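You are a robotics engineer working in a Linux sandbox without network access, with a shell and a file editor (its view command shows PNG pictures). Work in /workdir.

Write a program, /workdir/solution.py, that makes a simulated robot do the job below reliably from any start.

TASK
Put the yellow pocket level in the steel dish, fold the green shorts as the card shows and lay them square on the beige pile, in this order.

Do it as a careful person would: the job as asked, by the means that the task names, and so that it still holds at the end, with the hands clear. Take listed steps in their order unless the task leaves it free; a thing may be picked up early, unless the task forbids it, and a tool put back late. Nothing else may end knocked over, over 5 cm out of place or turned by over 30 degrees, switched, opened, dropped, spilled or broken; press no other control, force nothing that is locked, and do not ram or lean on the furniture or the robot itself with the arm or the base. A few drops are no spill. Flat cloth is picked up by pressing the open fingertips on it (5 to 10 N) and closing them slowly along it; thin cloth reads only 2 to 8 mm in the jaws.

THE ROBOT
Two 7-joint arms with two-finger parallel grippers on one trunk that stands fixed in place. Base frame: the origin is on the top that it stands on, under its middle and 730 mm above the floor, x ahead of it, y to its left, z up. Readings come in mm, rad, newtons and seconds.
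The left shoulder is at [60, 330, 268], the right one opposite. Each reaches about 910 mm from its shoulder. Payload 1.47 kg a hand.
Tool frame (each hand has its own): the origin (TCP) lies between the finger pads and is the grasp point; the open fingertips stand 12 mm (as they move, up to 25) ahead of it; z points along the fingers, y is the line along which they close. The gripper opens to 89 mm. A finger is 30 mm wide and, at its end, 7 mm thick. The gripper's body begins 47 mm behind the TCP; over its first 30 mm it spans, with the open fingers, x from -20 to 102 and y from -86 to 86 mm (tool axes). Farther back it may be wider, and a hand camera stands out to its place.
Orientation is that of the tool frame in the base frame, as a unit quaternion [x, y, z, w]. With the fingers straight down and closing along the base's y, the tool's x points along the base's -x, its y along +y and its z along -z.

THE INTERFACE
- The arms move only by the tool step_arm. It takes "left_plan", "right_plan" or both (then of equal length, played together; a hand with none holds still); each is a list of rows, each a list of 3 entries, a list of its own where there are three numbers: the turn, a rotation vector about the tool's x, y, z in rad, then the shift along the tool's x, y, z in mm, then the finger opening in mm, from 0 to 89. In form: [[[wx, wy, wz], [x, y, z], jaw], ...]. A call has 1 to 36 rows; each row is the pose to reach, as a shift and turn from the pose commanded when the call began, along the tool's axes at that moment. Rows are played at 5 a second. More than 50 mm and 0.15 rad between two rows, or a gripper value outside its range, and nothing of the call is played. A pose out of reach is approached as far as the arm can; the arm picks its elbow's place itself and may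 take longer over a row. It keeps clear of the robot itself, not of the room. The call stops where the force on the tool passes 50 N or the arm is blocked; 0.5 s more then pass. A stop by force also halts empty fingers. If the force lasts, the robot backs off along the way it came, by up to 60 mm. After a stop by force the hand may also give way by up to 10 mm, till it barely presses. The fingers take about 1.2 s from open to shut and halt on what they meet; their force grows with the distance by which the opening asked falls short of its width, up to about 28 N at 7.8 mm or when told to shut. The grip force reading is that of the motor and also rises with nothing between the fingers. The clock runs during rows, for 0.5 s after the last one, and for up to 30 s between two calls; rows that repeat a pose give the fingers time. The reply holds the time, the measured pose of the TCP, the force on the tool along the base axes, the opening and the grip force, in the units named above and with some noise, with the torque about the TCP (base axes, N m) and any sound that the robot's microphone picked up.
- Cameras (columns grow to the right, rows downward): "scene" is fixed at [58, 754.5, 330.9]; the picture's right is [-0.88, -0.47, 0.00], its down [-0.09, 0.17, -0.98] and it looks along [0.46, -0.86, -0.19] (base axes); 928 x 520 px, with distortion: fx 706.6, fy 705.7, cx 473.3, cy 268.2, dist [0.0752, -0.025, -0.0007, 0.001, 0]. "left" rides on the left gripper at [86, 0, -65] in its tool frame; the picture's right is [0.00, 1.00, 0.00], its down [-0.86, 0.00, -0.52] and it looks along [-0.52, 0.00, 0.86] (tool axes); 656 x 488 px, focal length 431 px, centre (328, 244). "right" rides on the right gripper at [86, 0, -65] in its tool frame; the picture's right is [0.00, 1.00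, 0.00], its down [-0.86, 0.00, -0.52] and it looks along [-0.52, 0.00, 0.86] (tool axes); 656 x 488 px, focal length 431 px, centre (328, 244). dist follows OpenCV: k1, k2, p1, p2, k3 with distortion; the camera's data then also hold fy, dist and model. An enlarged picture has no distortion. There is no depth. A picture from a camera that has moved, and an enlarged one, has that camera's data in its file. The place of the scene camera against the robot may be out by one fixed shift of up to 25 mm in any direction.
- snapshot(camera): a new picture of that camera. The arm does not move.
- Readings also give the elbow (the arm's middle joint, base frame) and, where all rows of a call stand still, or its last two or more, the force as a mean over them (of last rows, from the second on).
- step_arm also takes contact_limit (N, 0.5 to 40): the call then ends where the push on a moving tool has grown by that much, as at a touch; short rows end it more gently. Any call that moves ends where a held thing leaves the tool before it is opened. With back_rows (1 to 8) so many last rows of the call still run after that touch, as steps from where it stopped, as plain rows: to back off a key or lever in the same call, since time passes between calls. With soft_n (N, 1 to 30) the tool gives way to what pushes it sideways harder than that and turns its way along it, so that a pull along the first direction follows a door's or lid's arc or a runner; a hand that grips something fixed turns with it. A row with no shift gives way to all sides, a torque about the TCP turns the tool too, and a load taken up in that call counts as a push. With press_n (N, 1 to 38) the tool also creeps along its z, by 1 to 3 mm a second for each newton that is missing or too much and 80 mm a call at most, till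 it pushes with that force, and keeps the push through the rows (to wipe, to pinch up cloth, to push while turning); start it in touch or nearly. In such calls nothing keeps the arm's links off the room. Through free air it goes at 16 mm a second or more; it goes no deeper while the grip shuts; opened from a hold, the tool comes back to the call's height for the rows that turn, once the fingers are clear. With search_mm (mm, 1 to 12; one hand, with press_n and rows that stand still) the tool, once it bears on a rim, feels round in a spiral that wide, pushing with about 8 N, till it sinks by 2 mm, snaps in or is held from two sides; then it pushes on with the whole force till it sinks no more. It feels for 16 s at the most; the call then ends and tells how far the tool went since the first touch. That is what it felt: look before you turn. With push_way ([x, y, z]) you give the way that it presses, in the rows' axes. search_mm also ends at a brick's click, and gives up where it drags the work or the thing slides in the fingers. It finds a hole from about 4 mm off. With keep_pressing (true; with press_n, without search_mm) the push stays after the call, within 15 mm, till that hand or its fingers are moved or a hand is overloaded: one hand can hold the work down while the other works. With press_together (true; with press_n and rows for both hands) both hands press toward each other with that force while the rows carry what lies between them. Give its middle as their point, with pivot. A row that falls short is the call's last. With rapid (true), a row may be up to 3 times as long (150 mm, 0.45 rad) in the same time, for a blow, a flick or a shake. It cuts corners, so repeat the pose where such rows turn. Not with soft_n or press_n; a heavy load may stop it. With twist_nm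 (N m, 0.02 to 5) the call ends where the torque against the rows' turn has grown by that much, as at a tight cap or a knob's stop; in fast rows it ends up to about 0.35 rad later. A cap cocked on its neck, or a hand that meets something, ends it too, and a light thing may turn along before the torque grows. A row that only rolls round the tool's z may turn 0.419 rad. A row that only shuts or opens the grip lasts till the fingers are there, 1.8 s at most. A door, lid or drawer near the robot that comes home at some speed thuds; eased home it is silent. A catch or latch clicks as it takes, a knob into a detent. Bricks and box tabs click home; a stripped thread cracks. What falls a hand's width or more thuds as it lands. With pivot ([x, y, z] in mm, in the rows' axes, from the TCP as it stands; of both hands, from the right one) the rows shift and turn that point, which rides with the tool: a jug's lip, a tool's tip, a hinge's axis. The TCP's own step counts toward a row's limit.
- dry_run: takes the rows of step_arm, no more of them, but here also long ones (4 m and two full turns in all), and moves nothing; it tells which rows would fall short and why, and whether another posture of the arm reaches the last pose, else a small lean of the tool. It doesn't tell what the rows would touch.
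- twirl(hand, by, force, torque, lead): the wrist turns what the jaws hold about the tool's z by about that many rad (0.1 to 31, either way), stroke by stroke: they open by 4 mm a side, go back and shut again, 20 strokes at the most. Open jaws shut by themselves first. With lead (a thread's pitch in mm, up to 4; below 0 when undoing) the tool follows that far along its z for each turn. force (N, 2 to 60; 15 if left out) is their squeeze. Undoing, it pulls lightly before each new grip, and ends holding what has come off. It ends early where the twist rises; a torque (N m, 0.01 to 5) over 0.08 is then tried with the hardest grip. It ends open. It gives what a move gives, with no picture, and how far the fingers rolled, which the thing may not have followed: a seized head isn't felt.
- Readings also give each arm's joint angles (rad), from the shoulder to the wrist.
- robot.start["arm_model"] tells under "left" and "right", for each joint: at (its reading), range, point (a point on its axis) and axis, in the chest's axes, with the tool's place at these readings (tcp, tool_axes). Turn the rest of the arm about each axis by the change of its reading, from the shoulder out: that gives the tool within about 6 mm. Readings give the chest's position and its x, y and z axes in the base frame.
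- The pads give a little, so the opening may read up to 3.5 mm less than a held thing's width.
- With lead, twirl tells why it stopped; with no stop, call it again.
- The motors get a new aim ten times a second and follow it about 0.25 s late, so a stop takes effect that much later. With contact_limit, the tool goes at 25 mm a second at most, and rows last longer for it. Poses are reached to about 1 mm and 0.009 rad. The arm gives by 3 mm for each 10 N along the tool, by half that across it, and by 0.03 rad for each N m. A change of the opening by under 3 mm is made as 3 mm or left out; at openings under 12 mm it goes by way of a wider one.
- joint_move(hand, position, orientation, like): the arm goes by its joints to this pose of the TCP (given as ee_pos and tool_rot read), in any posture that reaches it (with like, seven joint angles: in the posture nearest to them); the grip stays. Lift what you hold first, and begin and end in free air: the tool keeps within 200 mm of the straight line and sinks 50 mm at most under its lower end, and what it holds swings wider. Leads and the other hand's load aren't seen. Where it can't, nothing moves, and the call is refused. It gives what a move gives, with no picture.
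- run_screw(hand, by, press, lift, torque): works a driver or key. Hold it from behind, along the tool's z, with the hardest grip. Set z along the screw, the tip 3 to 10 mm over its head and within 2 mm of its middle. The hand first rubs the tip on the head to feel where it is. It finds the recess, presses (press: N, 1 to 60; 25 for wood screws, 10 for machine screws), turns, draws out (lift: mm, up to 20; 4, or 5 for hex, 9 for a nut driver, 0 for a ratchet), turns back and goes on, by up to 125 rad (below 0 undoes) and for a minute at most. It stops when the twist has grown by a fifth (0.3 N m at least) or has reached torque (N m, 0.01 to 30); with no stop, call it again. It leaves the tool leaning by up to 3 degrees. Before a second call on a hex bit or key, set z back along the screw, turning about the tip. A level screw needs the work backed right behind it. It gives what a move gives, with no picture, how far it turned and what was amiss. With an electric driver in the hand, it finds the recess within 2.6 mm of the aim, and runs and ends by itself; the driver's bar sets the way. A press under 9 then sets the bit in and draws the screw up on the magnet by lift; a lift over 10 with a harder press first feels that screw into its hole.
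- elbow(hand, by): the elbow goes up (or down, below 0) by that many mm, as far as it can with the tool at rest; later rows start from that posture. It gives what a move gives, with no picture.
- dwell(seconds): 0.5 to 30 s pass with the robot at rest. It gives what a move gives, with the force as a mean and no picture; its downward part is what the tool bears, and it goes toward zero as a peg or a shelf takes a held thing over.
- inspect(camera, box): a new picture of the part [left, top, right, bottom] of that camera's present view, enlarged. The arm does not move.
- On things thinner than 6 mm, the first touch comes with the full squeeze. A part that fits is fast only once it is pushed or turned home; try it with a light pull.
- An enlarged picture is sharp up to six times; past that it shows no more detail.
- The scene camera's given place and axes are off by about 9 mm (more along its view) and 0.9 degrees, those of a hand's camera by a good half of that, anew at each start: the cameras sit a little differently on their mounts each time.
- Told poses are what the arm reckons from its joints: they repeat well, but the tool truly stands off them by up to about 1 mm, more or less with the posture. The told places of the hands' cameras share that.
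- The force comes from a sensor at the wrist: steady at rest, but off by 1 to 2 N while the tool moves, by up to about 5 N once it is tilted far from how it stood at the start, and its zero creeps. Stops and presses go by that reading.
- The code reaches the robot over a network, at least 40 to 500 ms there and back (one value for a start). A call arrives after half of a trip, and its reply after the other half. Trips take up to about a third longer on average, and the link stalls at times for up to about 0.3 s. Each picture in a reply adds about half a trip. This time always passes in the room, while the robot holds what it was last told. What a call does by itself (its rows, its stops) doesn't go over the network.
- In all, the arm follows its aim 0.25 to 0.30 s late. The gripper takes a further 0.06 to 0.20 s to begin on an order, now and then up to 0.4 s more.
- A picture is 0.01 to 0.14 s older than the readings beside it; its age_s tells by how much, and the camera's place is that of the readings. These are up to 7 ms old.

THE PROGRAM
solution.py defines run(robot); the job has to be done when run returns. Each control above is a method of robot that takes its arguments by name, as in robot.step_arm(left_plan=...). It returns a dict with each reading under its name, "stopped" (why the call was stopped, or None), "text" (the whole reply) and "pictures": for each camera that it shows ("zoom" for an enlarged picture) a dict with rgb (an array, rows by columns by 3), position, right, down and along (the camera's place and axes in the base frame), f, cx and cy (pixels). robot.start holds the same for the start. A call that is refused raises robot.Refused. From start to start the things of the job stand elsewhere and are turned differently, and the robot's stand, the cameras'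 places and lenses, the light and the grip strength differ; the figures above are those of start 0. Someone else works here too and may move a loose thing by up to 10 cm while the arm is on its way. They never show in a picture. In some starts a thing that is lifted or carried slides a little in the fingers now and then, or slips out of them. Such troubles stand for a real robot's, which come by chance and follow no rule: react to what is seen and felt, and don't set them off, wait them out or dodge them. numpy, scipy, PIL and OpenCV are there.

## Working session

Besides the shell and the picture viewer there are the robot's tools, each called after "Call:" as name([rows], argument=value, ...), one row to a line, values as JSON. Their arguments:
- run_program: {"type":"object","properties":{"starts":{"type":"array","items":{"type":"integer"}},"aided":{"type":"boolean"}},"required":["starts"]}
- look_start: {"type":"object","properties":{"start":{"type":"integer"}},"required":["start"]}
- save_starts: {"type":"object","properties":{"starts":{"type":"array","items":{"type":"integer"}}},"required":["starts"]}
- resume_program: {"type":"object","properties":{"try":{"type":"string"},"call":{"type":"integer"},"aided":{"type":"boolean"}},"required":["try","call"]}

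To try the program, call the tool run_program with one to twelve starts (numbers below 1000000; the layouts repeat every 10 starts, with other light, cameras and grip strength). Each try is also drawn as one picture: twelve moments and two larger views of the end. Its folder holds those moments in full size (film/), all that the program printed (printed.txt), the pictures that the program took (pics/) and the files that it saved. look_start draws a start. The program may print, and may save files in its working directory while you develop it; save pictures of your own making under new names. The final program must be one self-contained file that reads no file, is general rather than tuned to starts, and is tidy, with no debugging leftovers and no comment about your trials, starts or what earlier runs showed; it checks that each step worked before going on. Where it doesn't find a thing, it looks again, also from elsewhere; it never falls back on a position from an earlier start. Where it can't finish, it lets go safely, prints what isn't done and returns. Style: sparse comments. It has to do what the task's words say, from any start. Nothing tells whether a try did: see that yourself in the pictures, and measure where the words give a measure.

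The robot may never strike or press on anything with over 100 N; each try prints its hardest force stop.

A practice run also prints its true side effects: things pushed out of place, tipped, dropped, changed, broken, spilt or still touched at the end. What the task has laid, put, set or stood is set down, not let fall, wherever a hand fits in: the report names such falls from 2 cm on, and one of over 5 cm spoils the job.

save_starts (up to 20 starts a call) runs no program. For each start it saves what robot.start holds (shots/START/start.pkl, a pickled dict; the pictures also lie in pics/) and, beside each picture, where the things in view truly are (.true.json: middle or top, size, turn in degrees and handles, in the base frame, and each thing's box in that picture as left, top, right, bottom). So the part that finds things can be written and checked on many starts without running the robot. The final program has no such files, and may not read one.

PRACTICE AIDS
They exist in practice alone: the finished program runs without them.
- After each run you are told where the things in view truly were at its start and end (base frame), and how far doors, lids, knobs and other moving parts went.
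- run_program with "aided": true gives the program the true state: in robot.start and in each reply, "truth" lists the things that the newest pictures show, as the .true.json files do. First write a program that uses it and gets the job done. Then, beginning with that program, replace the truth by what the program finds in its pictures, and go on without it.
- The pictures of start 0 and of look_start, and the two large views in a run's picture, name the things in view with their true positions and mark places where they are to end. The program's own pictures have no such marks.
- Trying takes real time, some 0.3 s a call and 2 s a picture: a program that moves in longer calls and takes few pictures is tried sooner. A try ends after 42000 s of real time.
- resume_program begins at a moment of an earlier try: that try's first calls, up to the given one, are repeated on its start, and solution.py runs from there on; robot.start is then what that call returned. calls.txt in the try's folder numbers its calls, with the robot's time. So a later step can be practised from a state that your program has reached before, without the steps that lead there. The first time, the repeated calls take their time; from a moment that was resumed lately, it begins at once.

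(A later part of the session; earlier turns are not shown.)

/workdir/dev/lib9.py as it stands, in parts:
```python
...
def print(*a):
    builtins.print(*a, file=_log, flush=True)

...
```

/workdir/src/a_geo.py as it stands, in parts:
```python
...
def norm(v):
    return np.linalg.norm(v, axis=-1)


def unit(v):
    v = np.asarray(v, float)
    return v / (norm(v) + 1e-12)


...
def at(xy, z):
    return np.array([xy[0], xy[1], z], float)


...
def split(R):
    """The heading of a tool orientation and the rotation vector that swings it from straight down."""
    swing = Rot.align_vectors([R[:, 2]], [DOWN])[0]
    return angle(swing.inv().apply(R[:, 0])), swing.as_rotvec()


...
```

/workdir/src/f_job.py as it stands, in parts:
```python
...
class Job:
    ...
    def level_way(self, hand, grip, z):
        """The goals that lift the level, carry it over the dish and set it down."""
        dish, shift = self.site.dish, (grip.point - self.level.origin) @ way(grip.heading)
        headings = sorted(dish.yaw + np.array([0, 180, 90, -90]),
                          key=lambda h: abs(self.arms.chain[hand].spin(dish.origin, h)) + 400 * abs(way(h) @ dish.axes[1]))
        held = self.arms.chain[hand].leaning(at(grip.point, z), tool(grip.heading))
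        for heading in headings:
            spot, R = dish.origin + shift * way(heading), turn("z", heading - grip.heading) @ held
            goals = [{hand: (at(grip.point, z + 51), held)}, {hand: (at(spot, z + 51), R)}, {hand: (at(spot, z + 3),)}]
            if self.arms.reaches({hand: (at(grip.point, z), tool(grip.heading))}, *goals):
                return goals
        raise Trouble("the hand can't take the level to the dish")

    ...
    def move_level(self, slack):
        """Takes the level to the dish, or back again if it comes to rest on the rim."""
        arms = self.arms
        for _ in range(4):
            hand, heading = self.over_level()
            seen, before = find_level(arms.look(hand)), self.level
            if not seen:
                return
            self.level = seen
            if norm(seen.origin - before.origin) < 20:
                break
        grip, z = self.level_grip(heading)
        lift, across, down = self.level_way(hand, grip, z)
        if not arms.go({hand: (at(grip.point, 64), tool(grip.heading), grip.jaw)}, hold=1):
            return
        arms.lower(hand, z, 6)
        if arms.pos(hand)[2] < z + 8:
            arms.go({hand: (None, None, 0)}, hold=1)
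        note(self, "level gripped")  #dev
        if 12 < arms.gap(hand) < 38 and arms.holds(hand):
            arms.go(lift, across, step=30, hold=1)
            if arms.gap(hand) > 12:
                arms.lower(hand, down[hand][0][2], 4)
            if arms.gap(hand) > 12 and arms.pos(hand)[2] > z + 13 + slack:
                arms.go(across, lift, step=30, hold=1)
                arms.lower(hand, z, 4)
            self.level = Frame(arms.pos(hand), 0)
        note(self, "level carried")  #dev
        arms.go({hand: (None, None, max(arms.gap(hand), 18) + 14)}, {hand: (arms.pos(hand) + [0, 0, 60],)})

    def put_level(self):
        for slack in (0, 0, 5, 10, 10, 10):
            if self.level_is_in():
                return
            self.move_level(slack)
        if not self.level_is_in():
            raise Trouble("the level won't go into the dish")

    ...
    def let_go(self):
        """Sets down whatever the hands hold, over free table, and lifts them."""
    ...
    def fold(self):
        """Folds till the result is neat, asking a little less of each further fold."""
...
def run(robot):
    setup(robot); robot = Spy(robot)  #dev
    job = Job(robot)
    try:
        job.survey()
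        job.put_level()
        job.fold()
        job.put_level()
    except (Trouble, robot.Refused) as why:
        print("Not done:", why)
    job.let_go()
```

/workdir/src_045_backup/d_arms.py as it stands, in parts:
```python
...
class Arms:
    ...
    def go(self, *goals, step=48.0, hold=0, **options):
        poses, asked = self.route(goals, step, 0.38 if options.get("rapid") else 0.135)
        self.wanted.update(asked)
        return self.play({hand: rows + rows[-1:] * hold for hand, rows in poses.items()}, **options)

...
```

View /workdir/tmp/a.png

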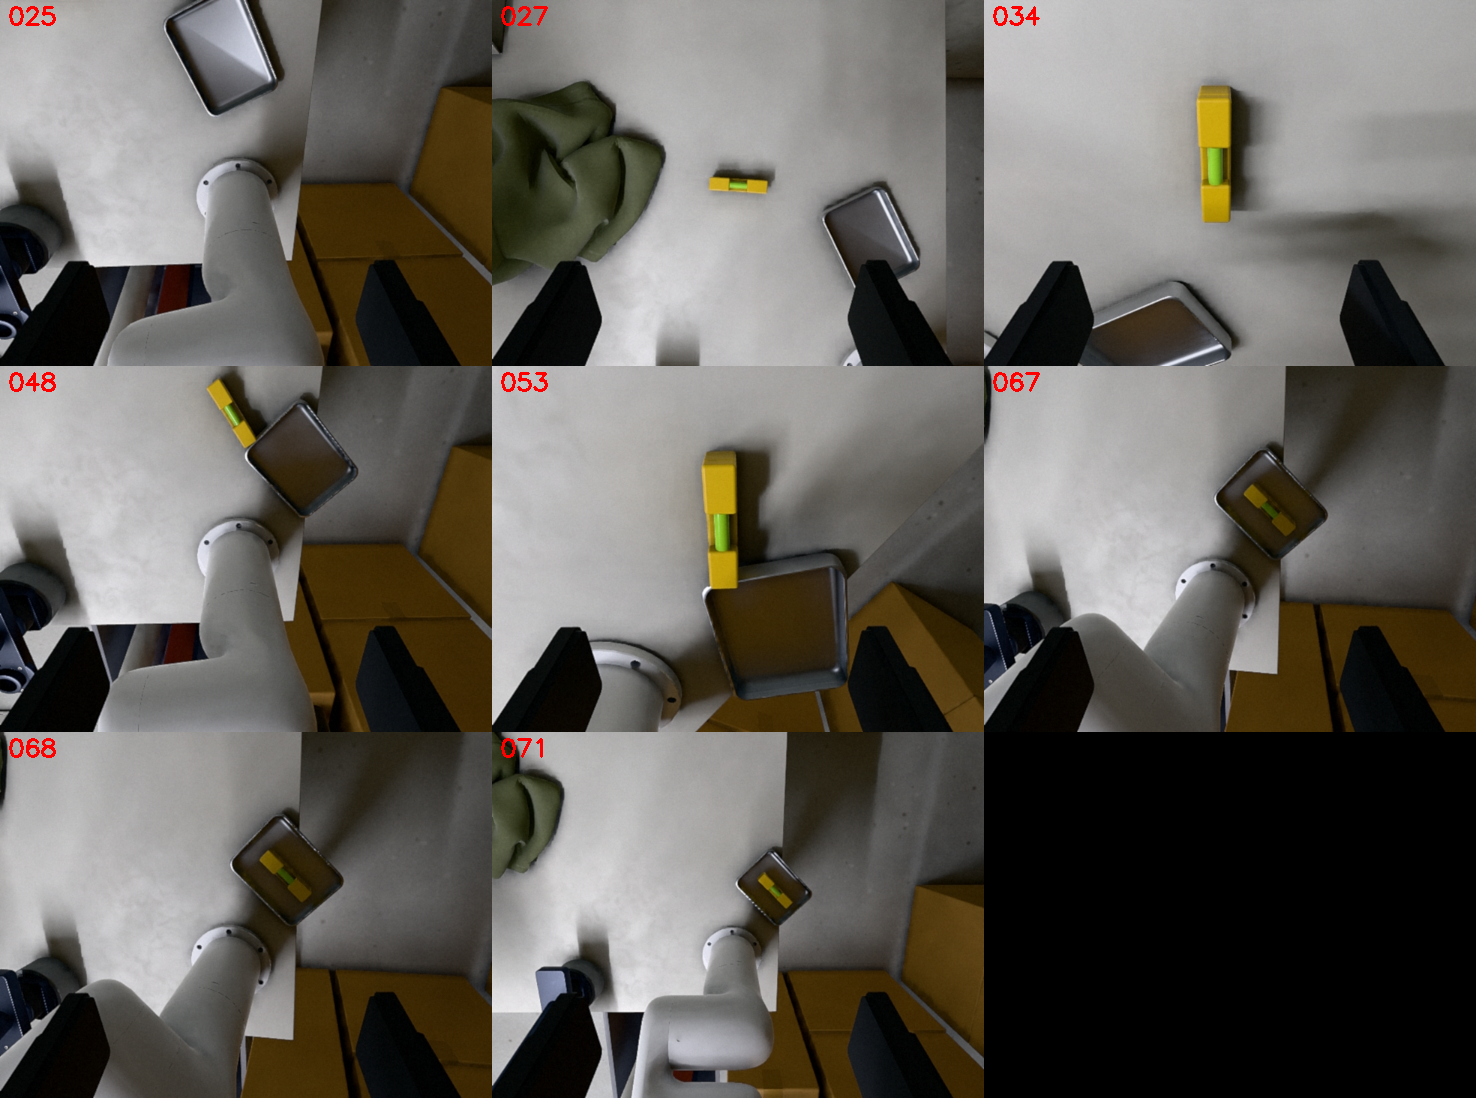

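```bash
cd /workdir && grep -H "level carried" runs/*/log.txt | python3 -c "
import sys,re
for l in sys.stdin:
    m=re.search(r'\[(-?\d+), (-?\d+), (-?\d+)\] g([\d.]+)',l)
    if m and (float(m[4])<12 or int(m[3])>42): print(l.strip()[:140])
"
cp -r src src_046
python3 - <<'E'
p='/workdir/src/f_job.py'
s=open(p).read()
def rep(a,b):
    global s
    assert s.count(a)==1,a
    s=s.replace(a,b)
rep('''        """The goals that lift the level, carry it over the dish and set it down."""''',
    '''        """The goals that lift the level, take it over the rim with room for a slide in the fingers, and set it down."""''')
rep('''            goals = [{hand: (at(grip.point, z + 51), held)}, {hand: (at(spot, z + 51), R)}, {hand: (at(spot, z + 3),)}]
''','''            rim = spot + min(norm(grip.point - spot), 45) * unit(grip.point - spot)
            goals = [{hand: (at(xy, z + up), axes)} for xy, up, axes in ((grip.point, 51, held), (rim, 85, R), (spot, 51, R), (spot, 3, R))]
''')
rep('''        lift, across, down = self.level_way(hand, grip, z)
''','''        *across, down = self.level_way(hand, grip, z)
''')
rep('''            arms.go(lift, across, step=30, hold=1)
''','''            arms.go(*across, step=30, hold=1)
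''')
rep('''                arms.go(across, lift, step=30, hold=1)
''','''                arms.go(*across[::-1], step=30, hold=1)
''')
rep('''        job.put_level()
        job.fold()
''','''        job.put_level()
        if "truth" in robot.start: return job.let_go()  #dev
        job.fold()
''')
open(p,'w').write(s)
E
diff -r src_046 src; python3 build.py dev
```

```text
runs/020_start21/log.txt:   level carried t=26.3 real=74 | l [376, -78, 29] g0.0 F[0.1, 0.0, 0.1]
runs/020_start28/log.txt:   level carried t=20.4 real=76 | r [152, -168, 64] g0.0 F[-0.1, -0.1, 0.1]
runs/020_start28/log.txt:   level carried t=34.2 real=119 | r [84, -130, 56] g0.0 F[0.1, -0.3, -0.1]
runs/020_start28/log.txt:   level carried t=46.7 real=156 | r [86, -132, 58] g0.0 F[0.1, 0.2, 0.2]
runs/020_start28/log.txt:   level carried t=60.1 real=194 | r [86, -133, 61] g0.0 F[0.2, -0.3, 0.2]
runs/020_start28/log.txt:   level carried t=73.2 real=230 | r [85, -132, 61] g0.0 F[0.1, -0.2, 0.1]
runs/020_start28/log.txt:   level carried t=86.5 real=273 | r [85, -132, 57] g0.0 F[0.2, 0.1, 0.1]
runs/022_start21/log.txt:   level carried t=28.4 real=93 | r [152, -168, 58] g17.9 F[-0.1, -0.1, -0.9]
runs/022_start29/log.txt:   level carried t=21.2 real=65 | r [64, -171, 29] g0.0 F[0.1, 0.0, 0.0]
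runs/023_start28/log.txt:   level carried t=48.8 real=166 | r [139, -174, 58] g0.0 F[0.1, -0.1, 0.1]
runs/023_start28/log.txt:   level carried t=65.1 real=219 | r [141, -174, 59] g0.0 F[0.0, -0.2, 0.2]
runs/023_start28/log.txt:   level carried t=81.4 real=269 | r [140, -175, 62] g0.0 F[0.2, 0.1, 0.2]
runs/023_start28/log.txt:   level carried t=97.8 real=314 | r [140, -174, 58] g0.0 F[0.0, -0.2, 0.2]
runs/023_start28/log.txt:   level carried t=114.1 real=358 | r [139, -174, 60] g0.0 F[0.1, -0.1, 0.1]
runs/023_start28/log.txt:   level carried t=130.7 real=410 | r [140, -173, 58] g0.0 F[0.2, -0.3, 0.1]
runs/023_start31/log.txt:   level carried t=52.9 real=178 | r [143, -160, 58] g18.0 F[0.3, -0.3, -1.0]
runs/023_start33/log.txt:   level carried t=45.3 real=154 | r [222, -80, 29] g0.0 F[-0.2, 0.2, 0.1]
runs/023_start36/log.txt:   level carried t=47.1 real=168 | r [322, -271, 45] g18.1 F[-0.2, 0.2, 0.7]
runs/023_start38/log.txt:   level carried t=45.6 real=160 | r [146, -166, 62] g2.8 F[-0.1, -0.1, 0.2]
runs/023_start38/log.txt:   level carried t=61.7 real=210 | r [144, -166, 63] g0.0 F[-0.5, 0.3, 0.1]
runs/023_start38/log.txt:   level carried t=77.0 real=259 | r [145, -166, 61] g0.0 F[0.0, 0.3, 0.2]
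runs/023_start38/log.txt:   level carried t=92.8 real=306 | r [145, -166, 63] g0.0 F[-0.1, 0.2, 0.3]
runs/023_start38/log.txt:   level carried t=108.6 real=348 | r [146, -167, 63] g0.0 F[0.3, 0.2, -0.2]
runs/023_start38/log.txt:   level carried t=124.4 real=395 | r [146, -168, 64] g0.0 F[-0.4, -0.1, -0.1]
runs/023_start39/log.txt:   level carried t=55.8 real=196 | r [324, -274, 52] g18.0 F[0.2, -0.1, 0.4]
runs/024_start28/log.txt:   level carried t=49.5 real=166 | r [139, -175, 29] g0.0 F[0.0, -0.2, 0.2]
runs/024_start34/log.txt:   level carried t=46.6 real=146 | r [296, -159, 80] g0.0 F[0.3, -0.1, -0.2]
runs/024_start34/log.txt:   level carried t=62.0 real=190 | r [293, -166, 80] g0.0 F[0.0, -0.1, -0.4]
runs/024_start38/log.txt:   level carried t=48.5 real=166 | r [236, -219, 80] g0.0 F[0.3, 0.5, 0.1]
runs/026_start120/log.txt:   level carried t=52.2 real=152 | r [406, -610, 64] g18.0 F[0.1, -0.2, -0.5]
runs/026_start120/log.txt:   level carried t=70.5 real=210 | r [412, -678, 51] g18.0 F[-0.3, 0.1, 0.6]
runs/026_start121/log.txt:   level carried t=43.8 real=123 | r [373, -67, 29] g0.0 F[0.0, 0.2, 0.2]
runs/028_start140/log.txt:   level carried t=46.4 real=98 | r [278, -398, 29] g0.0 F[0.2, -0.4, -0.1]
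runs/028_start145/log.txt:   level carried t=69.2 real=149 | r [418, -162, 44] g17.9 F[-0.4, -0.5, 0.7]
runs/029_start154/log.txt:   level carried t=53.2 real=116 | r [238, -126, 29] g0.0 F[-0.2, -0.1, 0.1]
runs/033_start169/log.txt:   level carried t=47.1 real=152 | r [57, -176, 28] g0.0 F[0.0, 0.2, 0.1]
runs/035_start164/log.txt:   level carried t=45.7 real=129 | r [240, -126, 30] g0.0 F[-0.1, 0.2, -0.1]
runs/036_start167/log.txt:   level carried t=46.3 real=131 | r [195, -184, 29] g0.0 F[0.0, -0.4, 0.0]
runs/036_start175/log.txt:   level carried t=47.1 real=137 | r [346, -144, 80] g0.0 F[0.0, 0.2, 0.3]
runs/037_start161/log.txt:   level carried t=50.1 real=105 | r [369, -68, 29] g0.0 F[0.1, 0.5, -0.2]
runs/037_start165/log.txt:   level carried t=56.1 real=121 | r [419, -163, 54] g47.9 F[-0.2, 0.4, 0.7]
runs/039_start186/log.txt:   level carried t=50.4 real=127 | r [273, -67, 28] g0.0 F[-0.2, -0.1, 0.0]
runs/041_start202/log.txt:   level carried t=57.3 real=155 | r [342, -124, 29] g0.0 F[0.0, 0.1, 0.0]
runs/047_start282/log.txt:   level carried t=56.7 real=166 | r [272, -318, 56] g0.0 F[-0.3, 0.4, -0.3]
diff -r src_046/f_job.py src/f_job.py
115c115
<         """The goals that lift the level, carry it over the dish and set it down."""
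---
>         """The goals that lift the level, take it over the rim with room for a slide in the fingers, and set it down."""
122c122,123
<             goals = [{hand: (at(grip.point, z + 51), held)}, {hand: (at(spot, z + 51), R)}, {hand: (at(spot, z + 3),)}]
---
>             rim = spot + min(norm(grip.point - spot), 45) * unit(grip.point - spot)
>             goals = [{hand: (at(xy, z + up), axes)} for xy, up, axes in ((grip.point, 51, held), (rim, 85, R), (spot, 51, R), (spot, 3, R))]
151c152
<         lift, across, down = self.level_way(hand, grip, z)
---
>         *across, down = self.level_way(hand, grip, z)
159c160
<             arms.go(lift, across, step=30, hold=1)
---
>             arms.go(*across, step=30, hold=1)
163c164
<                 arms.go(across, lift, step=30, hold=1)
---
>                 arms.go(*across[::-1], step=30, hold=1)
650a652
>         if "truth" in robot.start: return job.let_go()  #dev
ok 1666
```

Call:
run_program(starts=[282,36,39,120,175,34,38,21,145,33,167,28], aided=true)

```text
start 282: the program ran to its end; ended at 64 s after 39 calls; force stops 0; side effects: none; picture: runs/048_start282/film.png
truly, at the start (base frame, mm): yellow pocket level middle [344.0, -123.0, 16.0], turned -94.0 degrees; green work shorts middle [338.0, 153.0, 27.0], its own corners (two of the hem, then the upper outer ends) [[308.0, 180.0, 1.0], [273.0, 79.0, 1.0], [465.0, 99.0, 2.0], [381.0, 219.0, 1.0]], the middle of its top edge [436.0, 248.0, 1.0], 24% lying open; steel dish middle [266.0, -310.0, 10.0], turned -64.0 degrees
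truly, at the end (base frame, mm): yellow pocket level middle [267.0, -322.0, 20.0], turned -145.0 degrees; steel dish top [266.0, -310.0, 4.0], turned -64.0 degrees; green work shorts middle [338.0, 153.0, 27.0], its own corners (two of the hem, then the upper outer ends) [[308.0, 180.0, 1.0], [273.0, 79.0, 1.0], [465.0, 99.0, 2.0], [381.0, 219.0, 1.0]], the middle of its top edge [436.0, 248.0, 1.0], 24% lying open; steel dish middle [266.0, -310.0, 10.0], turned -64.0 degrees; folded beige shorts middle [326.0, 499.0, 24.0], turned -104.0 degrees; folded beige shorts middle [313.0, 501.0, 8.0], turned -107.0 degrees; folding card middle [626.0, 422.0, 130.0], turned -94.0 degrees

start 36: the program ran to its end; ended at 56 s after 36 calls; force stops 0; side effects: none; picture: runs/048_start36/film.png
truly, at the start (base frame, mm): yellow pocket level middle [276.0, -66.0, 16.0], turned -144.0 degrees; steel dish top [323.0, -267.0, 4.0], turned -109.0 degrees; green work shorts middle [302.0, 158.0, 27.0], its own corners (two of the hem, then the upper outer ends) [[271.0, 183.0, 1.0], [240.0, 81.0, 1.0], [432.0, 109.0, 2.0], [342.0, 224.0, 1.0]], the middle of its top edge [396.0, 256.0, 1.0], 24% lying open; steel dish middle [323.0, -267.0, 10.0], turned -109.0 degrees
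truly, at the end (base frame, mm): yellow pocket level middle [337.0, -276.0, 20.0], turned 160.0 degrees; steel dish top [323.0, -267.0, 4.0], turned -109.0 degrees; green work shorts middle [302.0, 158.0, 27.0], its own corners (two of the hem, then the upper outer ends) [[271.0, 183.0, 1.0], [240.0, 81.0, 1.0], [432.0, 109.0, 2.0], [342.0, 224.0, 1.0]], the middle of its top edge [396.0, 256.0, 1.0], 24% lying open; steel dish middle [323.0, -267.0, 10.0], turned -109.0 degrees; folding card middle [570.0, 542.0, 130.0], turned -92.0 degrees; folded beige shorts middle [182.0, 597.0, 24.0], turned -98.0 degrees; folded beige shorts middle [165.0, 594.0, 8.0], turned -101.0 degrees

start 39: the program ran to its end; ended at 63 s after 37 calls; force stops 0; side effects: yellow pocket level was let fall 2 cm into its place; picture: runs/048_start39/film.png
truly, at the start (base frame, mm): yellow pocket level middle [61.0, -172.0, 16.0], turned 145.0 degrees; steel dish top [313.0, -265.0, 4.0], turned -80.0 degrees; green work shorts middle [316.0, 119.0, 27.0], its own corners (two of the hem, then the upper outer ends) [[280.0, 135.0, 1.0], [277.0, 29.0, 1.0], [454.0, 106.0, 2.0], [337.0, 194.0, 1.0]], the middle of its top edge [381.0, 239.0, 1.0], 24% lying open; steel dish middle [313.0, -265.0, 10.0], turned -80.0 degrees
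truly, at the end (base frame, mm): yellow pocket level middle [334.0, -292.0, 13.0], turned 11.0 degrees; steel dish top [313.0, -265.0, 4.0], turned -80.0 degrees; green work shorts middle [316.0, 119.0, 27.0], its own corners (two of the hem, then the upper outer ends) [[280.0, 135.0, 1.0], [277.0, 29.0, 1.0], [454.0, 106.0, 2.0], [337.0, 194.0, 1.0]], the middle of its top edge [381.0, 239.0, 1.0], 24% lying open; steel dish middle [313.0, -265.0, 10.0], turned -80.0 degrees; folded beige shorts middle [306.0, 510.0, 24.0], turned -81.0 degrees; folded beige shorts middle [291.0, 500.0, 8.0], turned -83.0 degrees; folding card middle [616.0, 419.0, 130.0], turned -86.0 degrees

start 120: the program ran to its end; ended at 60 s after 39 calls; force stops 0; side effects: none; picture: runs/048_start120/film.png
truly, at the start (base frame, mm): yellow pocket level middle [279.0, -401.0, 16.0], turned 145.0 degrees; steel dish top [407.0, -601.0, 4.0], turned -113.0 degrees; green work shorts middle [326.0, -117.0, 27.0], its own corners (two of the hem, then the upper outer ends) [[300.0, -87.0, 1.0], [252.0, -182.0, 1.0], [446.0, -187.0, 2.0], [377.0, -58.0, 1.0]], the middle of its top edge [436.0, -36.0, 1.0], 24% lying open; folding card middle [612.0, 145.0, 130.0], turned -95.0 degrees; folded beige shorts middle [345.0, 255.0, 24.0], turned -95.0 degrees; folded beige shorts middle [325.0, 249.0, 8.0], turned -97.0 degrees
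truly, at the end (base frame, mm): yellow pocket level middle [412.0, -613.0, 20.0], turned 155.0 degrees; steel dish top [407.0, -601.0, 4.0], turned -113.0 degrees; green work shorts middle [326.0, -117.0, 27.0], its own corners (two of the hem, then the upper outer ends) [[300.0, -87.0, 1.0], [252.0, -182.0, 1.0], [446.0, -187.0, 2.0], [377.0, -58.0, 1.0]], the middle of its top edge [436.0, -36.0, 1.0], 24% lying open; steel dish middle [407.0, -601.0, 10.0], turned -113.0 degrees; folded beige shorts middle [345.0, 255.0, 24.0], turned -95.0 degrees; folded beige shorts middle [325.0, 249.0, 8.0], turned -97.0 degrees

start 175: the program ran to its end; ended at 82 s after 53 calls; force stops 0; side effects: none; picture: runs/048_start175/film.png
truly, at the start (base frame, mm): yellow pocket level middle [417.0, -161.0, 16.0], turned 72.0 degrees; steel dish top [186.0, -99.0, 4.0], turned 114.0 degrees; green work shorts middle [339.0, 148.0, 27.0], its own corners (two of the hem, then the upper outer ends) [[314.0, 179.0, 1.0], [264.0, 85.0, 1.0], [458.0, 76.0, 2.0], [392.0, 206.0, 1.0]], the middle of its top edge [451.0, 227.0, 1.0], 24% lying open; steel dish middle [186.0, -99.0, 10.0], turned 114.0 degrees; folding card middle [645.0, 479.0, 130.0], turned -91.0 degrees
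truly, at the end (base frame, mm): yellow pocket level middle [199.0, -105.0, 20.0], turned 25.0 degrees; steel dish top [186.0, -99.0, 4.0], turned 114.0 degrees; green work shorts middle [339.0, 148.0, 27.0], its own corners (two of the hem, then the upper outer ends) [[314.0, 179.0, 1.0], [264.0, 85.0, 1.0], [458.0, 76.0, 2.0], [392.0, 206.0, 1.0]], the middle of its top edge [451.0, 227.0, 1.0], 24% lying open; steel dish middle [186.0, -99.0, 10.0], turned 114.0 degrees

start 34: the program ran to its end; ended at 58 s after 39 calls; force stops 0; side effects: none; picture: runs/048_start34/film.png
truly, at the start (base frame, mm): yellow pocket level middle [241.0, -124.0, 16.0], turned 55.0 degrees; steel dish top [386.0, -208.0, 4.0], turned -106.0 degrees; green work shorts middle [293.0, 217.0, 27.0], its own corners (two of the hem, then the upper outer ends) [[263.0, 243.0, 1.0], [228.0, 143.0, 1.0], [420.0, 162.0, 2.0], [336.0, 282.0, 1.0]], the middle of its top edge [391.0, 311.0, 1.0], 24% lying open; steel dish middle [386.0, -208.0, 10.0], turned -106.0 degrees
truly, at the end (base frame, mm): yellow pocket level middle [389.0, -218.0, 20.0], turned -15.0 degrees; steel dish top [386.0, -208.0, 4.0], turned -106.0 degrees; green work shorts middle [293.0, 217.0, 27.0], its own corners (two of the hem, then the upper outer ends) [[263.0, 243.0, 1.0], [228.0, 143.0, 1.0], [420.0, 162.0, 2.0], [336.0, 282.0, 1.0]], the middle of its top edge [391.0, 311.0, 1.0], 24% lying open; steel dish middle [386.0, -208.0, 10.0], turned -106.0 degrees; folding card middle [561.0, 528.0, 130.0], turned -87.0 degrees; folded beige shorts middle [202.0, 597.0, 24.0], turned -67.0 degrees; folded beige shorts middle [181.0, 593.0, 8.0], turned -70.0 degrees

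start 38: the program ran to its end; ended at 61 s after 39 calls; force stops 0; side effects: none; picture: runs/048_start38/film.png
truly, at the start (base frame, mm): yellow pocket level middle [147.0, -170.0, 16.0], turned -135.0 degrees; steel dish top [400.0, -306.0, 4.0], turned -91.0 degrees; green work shorts middle [338.0, -16.0, 27.0], its own corners (two of the hem, then the upper outer ends) [[306.0, 8.0, 1.0], [281.0, -96.0, 1.0], [470.0, -57.0, 2.0], [374.0, 53.0, 1.0]], the middle of its top edge [426.0, 88.0, 1.0], 24% lying open; steel dish middle [400.0, -306.0, 10.0], turned -91.0 degrees; folding card middle [620.0, 200.0, 130.0], turned -90.0 degrees
truly, at the end (base frame, mm): yellow pocket level middle [403.0, -313.0, 20.0], turned -180.0 degrees; steel dish top [400.0, -305.0, 4.0], turned -91.0 degrees; green work shorts middle [338.0, -16.0, 27.0], its own corners (two of the hem, then the upper outer ends) [[306.0, 8.0, 1.0], [281.0, -96.0, 1.0], [470.0, -57.0, 2.0], [374.0, 53.0, 1.0]], the middle of its top edge [426.0, 88.0, 1.0], 24% lying open; steel dish middle [400.0, -305.0, 10.0], turned -91.0 degrees; folded beige shorts middle [369.0, 318.0, 24.0], turned -90.0 degrees; folded beige shorts middle [350.0, 304.0, 8.0], turned -93.0 degrees

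start 21: the program ran to its end; ended at 64 s after 37 calls; force stops 0; side effects: none; picture: runs/048_start21/film.png
truly, at the start (base frame, mm): yellow pocket level middle [373.0, -72.0, 16.0], turned -42.0 degrees; green work shorts middle [303.0, 218.0, 27.0], its own corners (two of the hem, then the upper outer ends) [[271.0, 243.0, 1.0], [242.0, 140.0, 1.0], [433.0, 172.0, 2.0], [341.0, 286.0, 1.0]], the middle of its top edge [395.0, 318.0, 1.0], 24% lying open; steel dish middle [140.0, -160.0, 10.0], turned -80.0 degrees; folding card middle [542.0, 535.0, 130.0], turned -85.0 degrees
truly, at the end (base frame, mm): yellow pocket level middle [149.0, -164.0, 20.0], turned 9.0 degrees; steel dish top [140.0, -160.0, 4.0], turned -80.0 degrees; green work shorts middle [303.0, 218.0, 27.0], its own corners (two of the hem, then the upper outer ends) [[271.0, 243.0, 1.0], [242.0, 140.0, 1.0], [433.0, 172.0, 2.0], [341.0, 286.0, 1.0]], the middle of its top edge [395.0, 318.0, 1.0], 24% lying open; steel dish middle [140.0, -160.0, 10.0], turned -80.0 degrees; folding card middle [542.0, 535.0, 130.0], turned -85.0 degrees; folded beige shorts middle [227.0, 604.0, 24.0], turned -95.0 degrees; folded beige shorts middle [207.0, 599.0, 8.0], turned -98.0 degrees

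start 145: the program ran to its end; ended at 73 s after 41 calls; force stops 0; side effects: none; picture: runs/048_start145/film.png
truly, at the start (base frame, mm): yellow pocket level middle [417.0, -161.0, 16.0], turned 72.0 degrees; green work shorts middle [339.0, 148.0, 27.0], its own corners (two of the hem, then the upper outer ends) [[314.0, 179.0, 1.0], [264.0, 85.0, 1.0], [458.0, 76.0, 2.0], [392.0, 206.0, 1.0]], the middle of its top edge [451.0, 227.0, 1.0], 24% lying open; steel dish middle [186.0, -99.0, 10.0], turned 114.0 degrees
truly, at the end (base frame, mm): yellow pocket level middle [196.0, -104.0, 20.0], turned 25.0 degrees; steel dish top [186.0, -99.0, 4.0], turned 114.0 degrees; green work shorts middle [339.0, 148.0, 27.0], its own corners (two of the hem, then the upper outer ends) [[314.0, 179.0, 1.0], [264.0, 85.0, 1.0], [458.0, 76.0, 2.0], [392.0, 206.0, 1.0]], the middle of its top edge [451.0, 227.0, 1.0], 24% lying open; steel dish middle [186.0, -99.0, 10.0], turned 114.0 degrees

start 33: the program ran to its end; ended at 59 s after 37 calls; force stops 0; side effects: none; picture: runs/048_start33/film.png
truly, at the start (base frame, mm): yellow pocket level middle [227.0, -83.0, 16.0], turned 154.0 degrees; steel dish top [318.0, -234.0, 4.0], turned -178.0 degrees; green work shorts middle [294.0, 156.0, 27.0], its own corners (two of the hem, then the upper outer ends) [[269.0, 187.0, 1.0], [220.0, 92.0, 1.0], [413.0, 85.0, 2.0], [346.0, 215.0, 1.0]], the middle of its top edge [405.0, 236.0, 1.0], 24% lying open; steel dish middle [318.0, -234.0, 10.0], turned -178.0 degrees; folding card middle [622.0, 508.0, 130.0], turned -87.0 degrees; folded beige shorts middle [355.0, 509.0, 24.0], turned -98.0 degrees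; folded beige shorts middle [337.0, 506.0, 8.0], turned -100.0 degrees
truly, at the end (base frame, mm): yellow pocket level middle [319.0, -236.0, 20.0], turned -90.0 degrees; steel dish top [318.0, -234.0, 4.0], turned -178.0 degrees; green work shorts middle [294.0, 156.0, 27.0], its own corners (two of the hem, then the upper outer ends) [[269.0, 187.0, 1.0], [220.0, 92.0, 1.0], [413.0, 85.0, 2.0], [346.0, 215.0, 1.0]], the middle of its top edge [405.0, 236.0, 1.0], 24% lying open; steel dish middle [318.0, -234.0, 10.0], turned -178.0 degrees; folded beige shorts middle [355.0, 509.0, 24.0], turned -98.0 degrees; folded beige shorts middle [337.0, 506.0, 8.0], turned -100.0 degrees

start 167: the program ran to its end; ended at 62 s after 36 calls; force stops 0; side effects: none; picture: runs/048_start167/film.png
truly, at the start (base frame, mm): yellow pocket level middle [198.0, -185.0, 16.0], turned -168.0 degrees; steel dish top [331.0, -230.0, 4.0], turned -153.0 degrees; green work shorts middle [361.0, 179.0, 27.0], its own corners (two of the hem, then the upper outer ends) [[331.0, 205.0, 1.0], [298.0, 104.0, 1.0], [490.0, 128.0, 2.0], [403.0, 245.0, 1.0]], the middle of its top edge [457.0, 275.0, 1.0], 24% lying open; steel dish middle [331.0, -230.0, 10.0], turned -153.0 degrees
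truly, at the end (base frame, mm): yellow pocket level middle [336.0, -246.0, 20.0], turned 115.0 degrees; steel dish top [331.0, -230.0, 4.0], turned -153.0 degrees; green work shorts middle [361.0, 179.0, 27.0], its own corners (two of the hem, then the upper outer ends) [[331.0, 205.0, 1.0], [298.0, 104.0, 1.0], [490.0, 128.0, 2.0], [403.0, 245.0, 1.0]], the middle of its top edge [457.0, 275.0, 1.0], 24% lying open; steel dish middle [331.0, -230.0, 10.0], turned -153.0 degrees; folded beige shorts middle [310.0, 507.0, 24.0], turned -94.0 degrees; folded beige shorts middle [289.0, 501.0, 8.0], turned -97.0 degrees

start 28: the program ran to its end; ended at 64 s after 40 calls; force stops 0; side effects: none; picture: runs/048_start28/film.png
truly, at the start (base frame, mm): yellow pocket level middle [147.0, -170.0, 16.0], turned -135.0 degrees; steel dish top [400.0, -306.0, 4.0], turned -91.0 degrees; green work shorts middle [338.0, -16.0, 27.0], its own corners (two of the hem, then the upper outer ends) [[306.0, 8.0, 1.0], [281.0, -96.0, 1.0], [470.0, -57.0, 2.0], [374.0, 53.0, 1.0]], the middle of its top edge [426.0, 88.0, 1.0], 24% lying open; steel dish middle [400.0, -306.0, 10.0], turned -91.0 degrees; folding card middle [620.0, 200.0, 130.0], turned -90.0 degrees; folded beige shorts middle [369.0, 318.0, 24.0], turned -90.0 degrees
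truly, at the end (base frame, mm): yellow pocket level middle [411.0, -308.0, 20.0], turned 179.0 degrees; steel dish top [400.0, -305.0, 4.0], turned -91.0 degrees; green work shorts middle [338.0, -16.0, 27.0], its own corners (two of the hem, then the upper outer ends) [[306.0, 8.0, 1.0], [281.0, -96.0, 1.0], [470.0, -57.0, 2.0], [374.0, 53.0, 1.0]], the middle of its top edge [426.0, 88.0, 1.0], 24% lying open; steel dish middle [400.0, -305.0, 10.0], turned -91.0 degrees; folded beige shorts middle [369.0, 318.0, 24.0], turned -90.0 degrees; folded beige shorts middle [350.0, 305.0, 8.0], turned -93.0 degrees
```

```bash
cd /workdir && for n in 282 36 39 120 175 34 38 21 145 33 167 28; do echo "== $n"; grep -E "^level|level gripped|level carried|!!|Not done" runs/048_start$n/log.txt runs/048_start$n/printed.txt -h | cut -c1-150; done
```

```text
== 282
level (347,-125,86.1) dish (270,-320,35.0) [158.8  99.1]
   level gripped t=50.2 real=169 | r [350, -120, 28] g17.9 F[-0.2, 0.2, 0.2]
   !! stopped in row 1 (right hand): the force on the tool changed by as much as was asked; the commanded pose now lies on the row's line, as far alon
   !! stopped in row 1 (right hand): the force on the tool changed by as much as was asked; the commanded pose now lies on the row's line, as far alon
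   level carried t=57.4 real=198 | r [271, -321, 36] g17.9 F[0.1, 0.4, 1.2]
level (268,-326,35.4) dish (272,-318,40.0) [-41.3 -24.9]
== 36
level (280,-70,35.7) dish (332,-274,160.0) [154.2 120.9]
   level gripped t=44.5 real=157 | r [270, -68, 28] g18.1 F[-0.1, -0.2, 0.0]
   level carried t=50.3 real=184 | r [332, -275, 32] g18.1 F[0.2, -0.1, 1.1]
level (336,-278,159.1) dish (322,-272,160.0) [-48.3 -17.7]
== 39
level (61,-172,144.2) dish (324,-274,10.0) [231.7 170.6]
   level gripped t=47.3 real=165 | r [66, -173, 30] g18.0 F[0.2, 0.1, 0.4]
   !! stopped in row 1 (right hand): the force on the tool changed by as much as was asked; the commanded pose now lies on the row's line, as far alon
   !! stopped in row 1 (right hand): the force on the tool changed by as much as was asked; the commanded pose now lies on the row's line, as far alon
   level carried t=56.7 real=206 | r [325, -276, 39] g18.0 F[0.1, 0.5, 0.0]
level (335,-293,10.9) dish (324,-274,10.0) [-25.8 -28.7]
== 120
level (279,-402,145.9) dish (404,-610,155.0) [190.9 132.2]
   level gripped t=46.9 real=165 | r [272, -397, 29] g18.0 F[-0.1, 0.2, 0.2]
   level carried t=52.8 real=190 | r [405, -609, 33] g18.0 F[0.5, -0.3, 2.0]
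level (411,-614,154.9) dish (408,-602,155.0) [-40.1 -25.5]
== 175
level (418,-163,71.8) dish (198,-104,25.0) [150.7 148.8]
   !! stopped in row 1 (right hand): the force on the tool changed by as much as was asked; the commanded pose now lies on the row's line, as far alon
   !! stopped in row 1 (right hand): the force on the tool changed by as much as was asked; the commanded pose now lies on the row's line, as far alon
   level gripped t=44.2 real=146 | r [416, -162, 55] g48.0 F[-0.1, 0.0, 0.7]
   level carried t=44.2 real=146 | r [416, -162, 55] g48.0 F[-0.1, 0.0, 0.7]
level (401,-108,73.2) dish (196,-106,25.0) [141.7 116.5]
   level gripped t=65.2 real=207 | r [398, -109, 29] g17.9 F[-0.2, 0.0, 0.1]
   !! stopped in row 1 (right hand): the force on the tool changed by as much as was asked; the commanded pose now lies on the row's line, as far alon
   !! stopped in row 1 (right hand): the force on the tool changed by as much as was asked; the commanded pose now lies on the row's line, as far alon
   level carried t=72.3 real=232 | r [198, -106, 34] g17.9 F[-0.1, 0.3, 0.2]
level (194,-106,25.8) dish (196,-106,25.0) [-34.9 -31.1]
== 34
level (240,-125,55.8) dish (386,-216,165.0) [ 94.4 110.4]
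   level gripped t=45.5 real=151 | r [242, -127, 29] g18.0 F[0.6, -0.1, -0.5]
   level carried t=51.6 real=179 | r [387, -217, 33] g18.0 F[0.5, 0.0, 0.1]
level (389,-219,164.2) dish (386,-216,165.0) [-36.5 -29.5]
== 38
level (144,-167,45.7) dish (404,-312,0.0) [208.6 228.6]
   level gripped t=47.4 real=167 | r [146, -166, 29] g17.9 F[-0.1, 0.2, 0.0]
   !! stopped in row 1 (right hand): the force on the tool changed by as much as was asked; the commanded pose now lies on the row's line, as far alon
   level carried t=54.7 real=201 | r [405, -313, 33] g17.9 F[0.2, -0.1, 2.2]
level (405,-310,179.8) dish (412,-310,0.0) [-26.3 -39.7]
== 21
level (371,-74,138.2) dish (142,-162,10.0) [157.7 195.9]
   level gripped t=49.5 real=160 | r [365, -67, 29] g17.9 F[0.1, -0.3, -0.4]
   !! stopped in row 1 (right hand): the force on the tool changed by as much as was asked; the commanded pose now lies on the row's line, as far alon
   !! stopped in row 1 (right hand): the force on the tool changed by as much as was asked; the commanded pose now lies on the row's line, as far alon
   level carried t=57.2 real=187 | r [141, -163, 36] g17.9 F[-0.2, 0.1, -0.5]
level (145,-164,10.3) dish (142,-162,10.0) [-29.9 -36.1]
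== 145
level (415,-157,72.4) dish (194,-104,25.0) [150.8 146.8]
   level gripped t=55.4 real=175 | r [419, -162, 29] g17.9 F[-0.1, -0.1, -0.1]
   !! stopped in row 1 (right hand): the force on the tool changed by as much as was asked; the commanded pose now lies on the row's line, as far alon
   !! stopped in row 1 (right hand): the force on the tool changed by as much as was asked; the commanded pose now lies on the row's line, as far alon
   level carried t=62.7 real=204 | r [195, -104, 38] g17.9 F[-0.5, -0.2, 0.8]
level (196,-101,26.1) dish (194,-104,25.0) [-30. -36.]
== 33
level (223,-82,154.2) dish (320,-242,90.0) [132.6  83.1]
   level gripped t=42.9 real=155 | r [222, -79, 29] g18.0 F[0.1, 0.1, 0.3]
   !! stopped in row 1 (right hand): the force on the tool changed by as much as was asked; the commanded pose now lies on the row's line, as far alon
   level carried t=51.5 real=194 | r [320, -242, 32] g18.0 F[0.1, -0.1, 0.5]
level (318,-236,90.2) dish (322,-244,90.0) [-24.9 -41.1]
== 167
level (198,-182,12.5) dish (340,-238,115.0) [ 45.3 100.8]
   level gripped t=46.6 real=152 | r [194, -184, 29] g17.9 F[0.1, -0.2, 0.9]
   !! stopped in row 1 (right hand): the force on the tool changed by as much as was asked; the commanded pose now lies on the row's line, as far alon
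   !! stopped in row 1 (right hand): the force on the tool changed by as much as was asked; the commanded pose now lies on the row's line, as far alon
   level carried t=55.0 real=189 | r [339, -238, 34] g17.9 F[0.0, -0.5, 0.6]
level (337,-244,114.8) dish (340,-238,115.0) [-37.2 -28.8]
== 28
level (147,-170,45.5) dish (402,-308,0.0) [200.8 222. ]
   level gripped t=49.7 real=174 | r [140, -175, 29] g18.0 F[0.2, -0.4, 0.2]
   !! stopped in row 1 (right hand): the force on the tool changed by as much as was asked; the commanded pose now lies on the row's line, as far alon
   level carried t=57.0 real=207 | r [402, -308, 33] g18.0 F[-0.7, 0.0, 2.8]
level (411,-308,0.0) dish (402,-308,0.0) [-24. -42.]
```

```bash
cd /workdir && python3 - <<'E'
import cv2,numpy as np,glob
ims=[]
for n in (282,36,39,120,175,34,38,21,145,33,167,28):
    f=sorted(glob.glob(f'runs/048_start{n}/pics/*_right.png')+glob.glob(f'runs/048_start{n}/pics/*_left.png'),key=lambda f:f.split('/')[-1])[-1]
    im=cv2.resize(cv2.imread(f),(394,293)); cv2.putText(im,str(n),(8,24),0,0.8,(0,0,255),2); ims.append(im)
cv2.imwrite('tmp/a.png',np.vstack([np.hstack(ims[i:i+4]) for i in range(0,12,4)]))
E
```

```text
(no output)
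```

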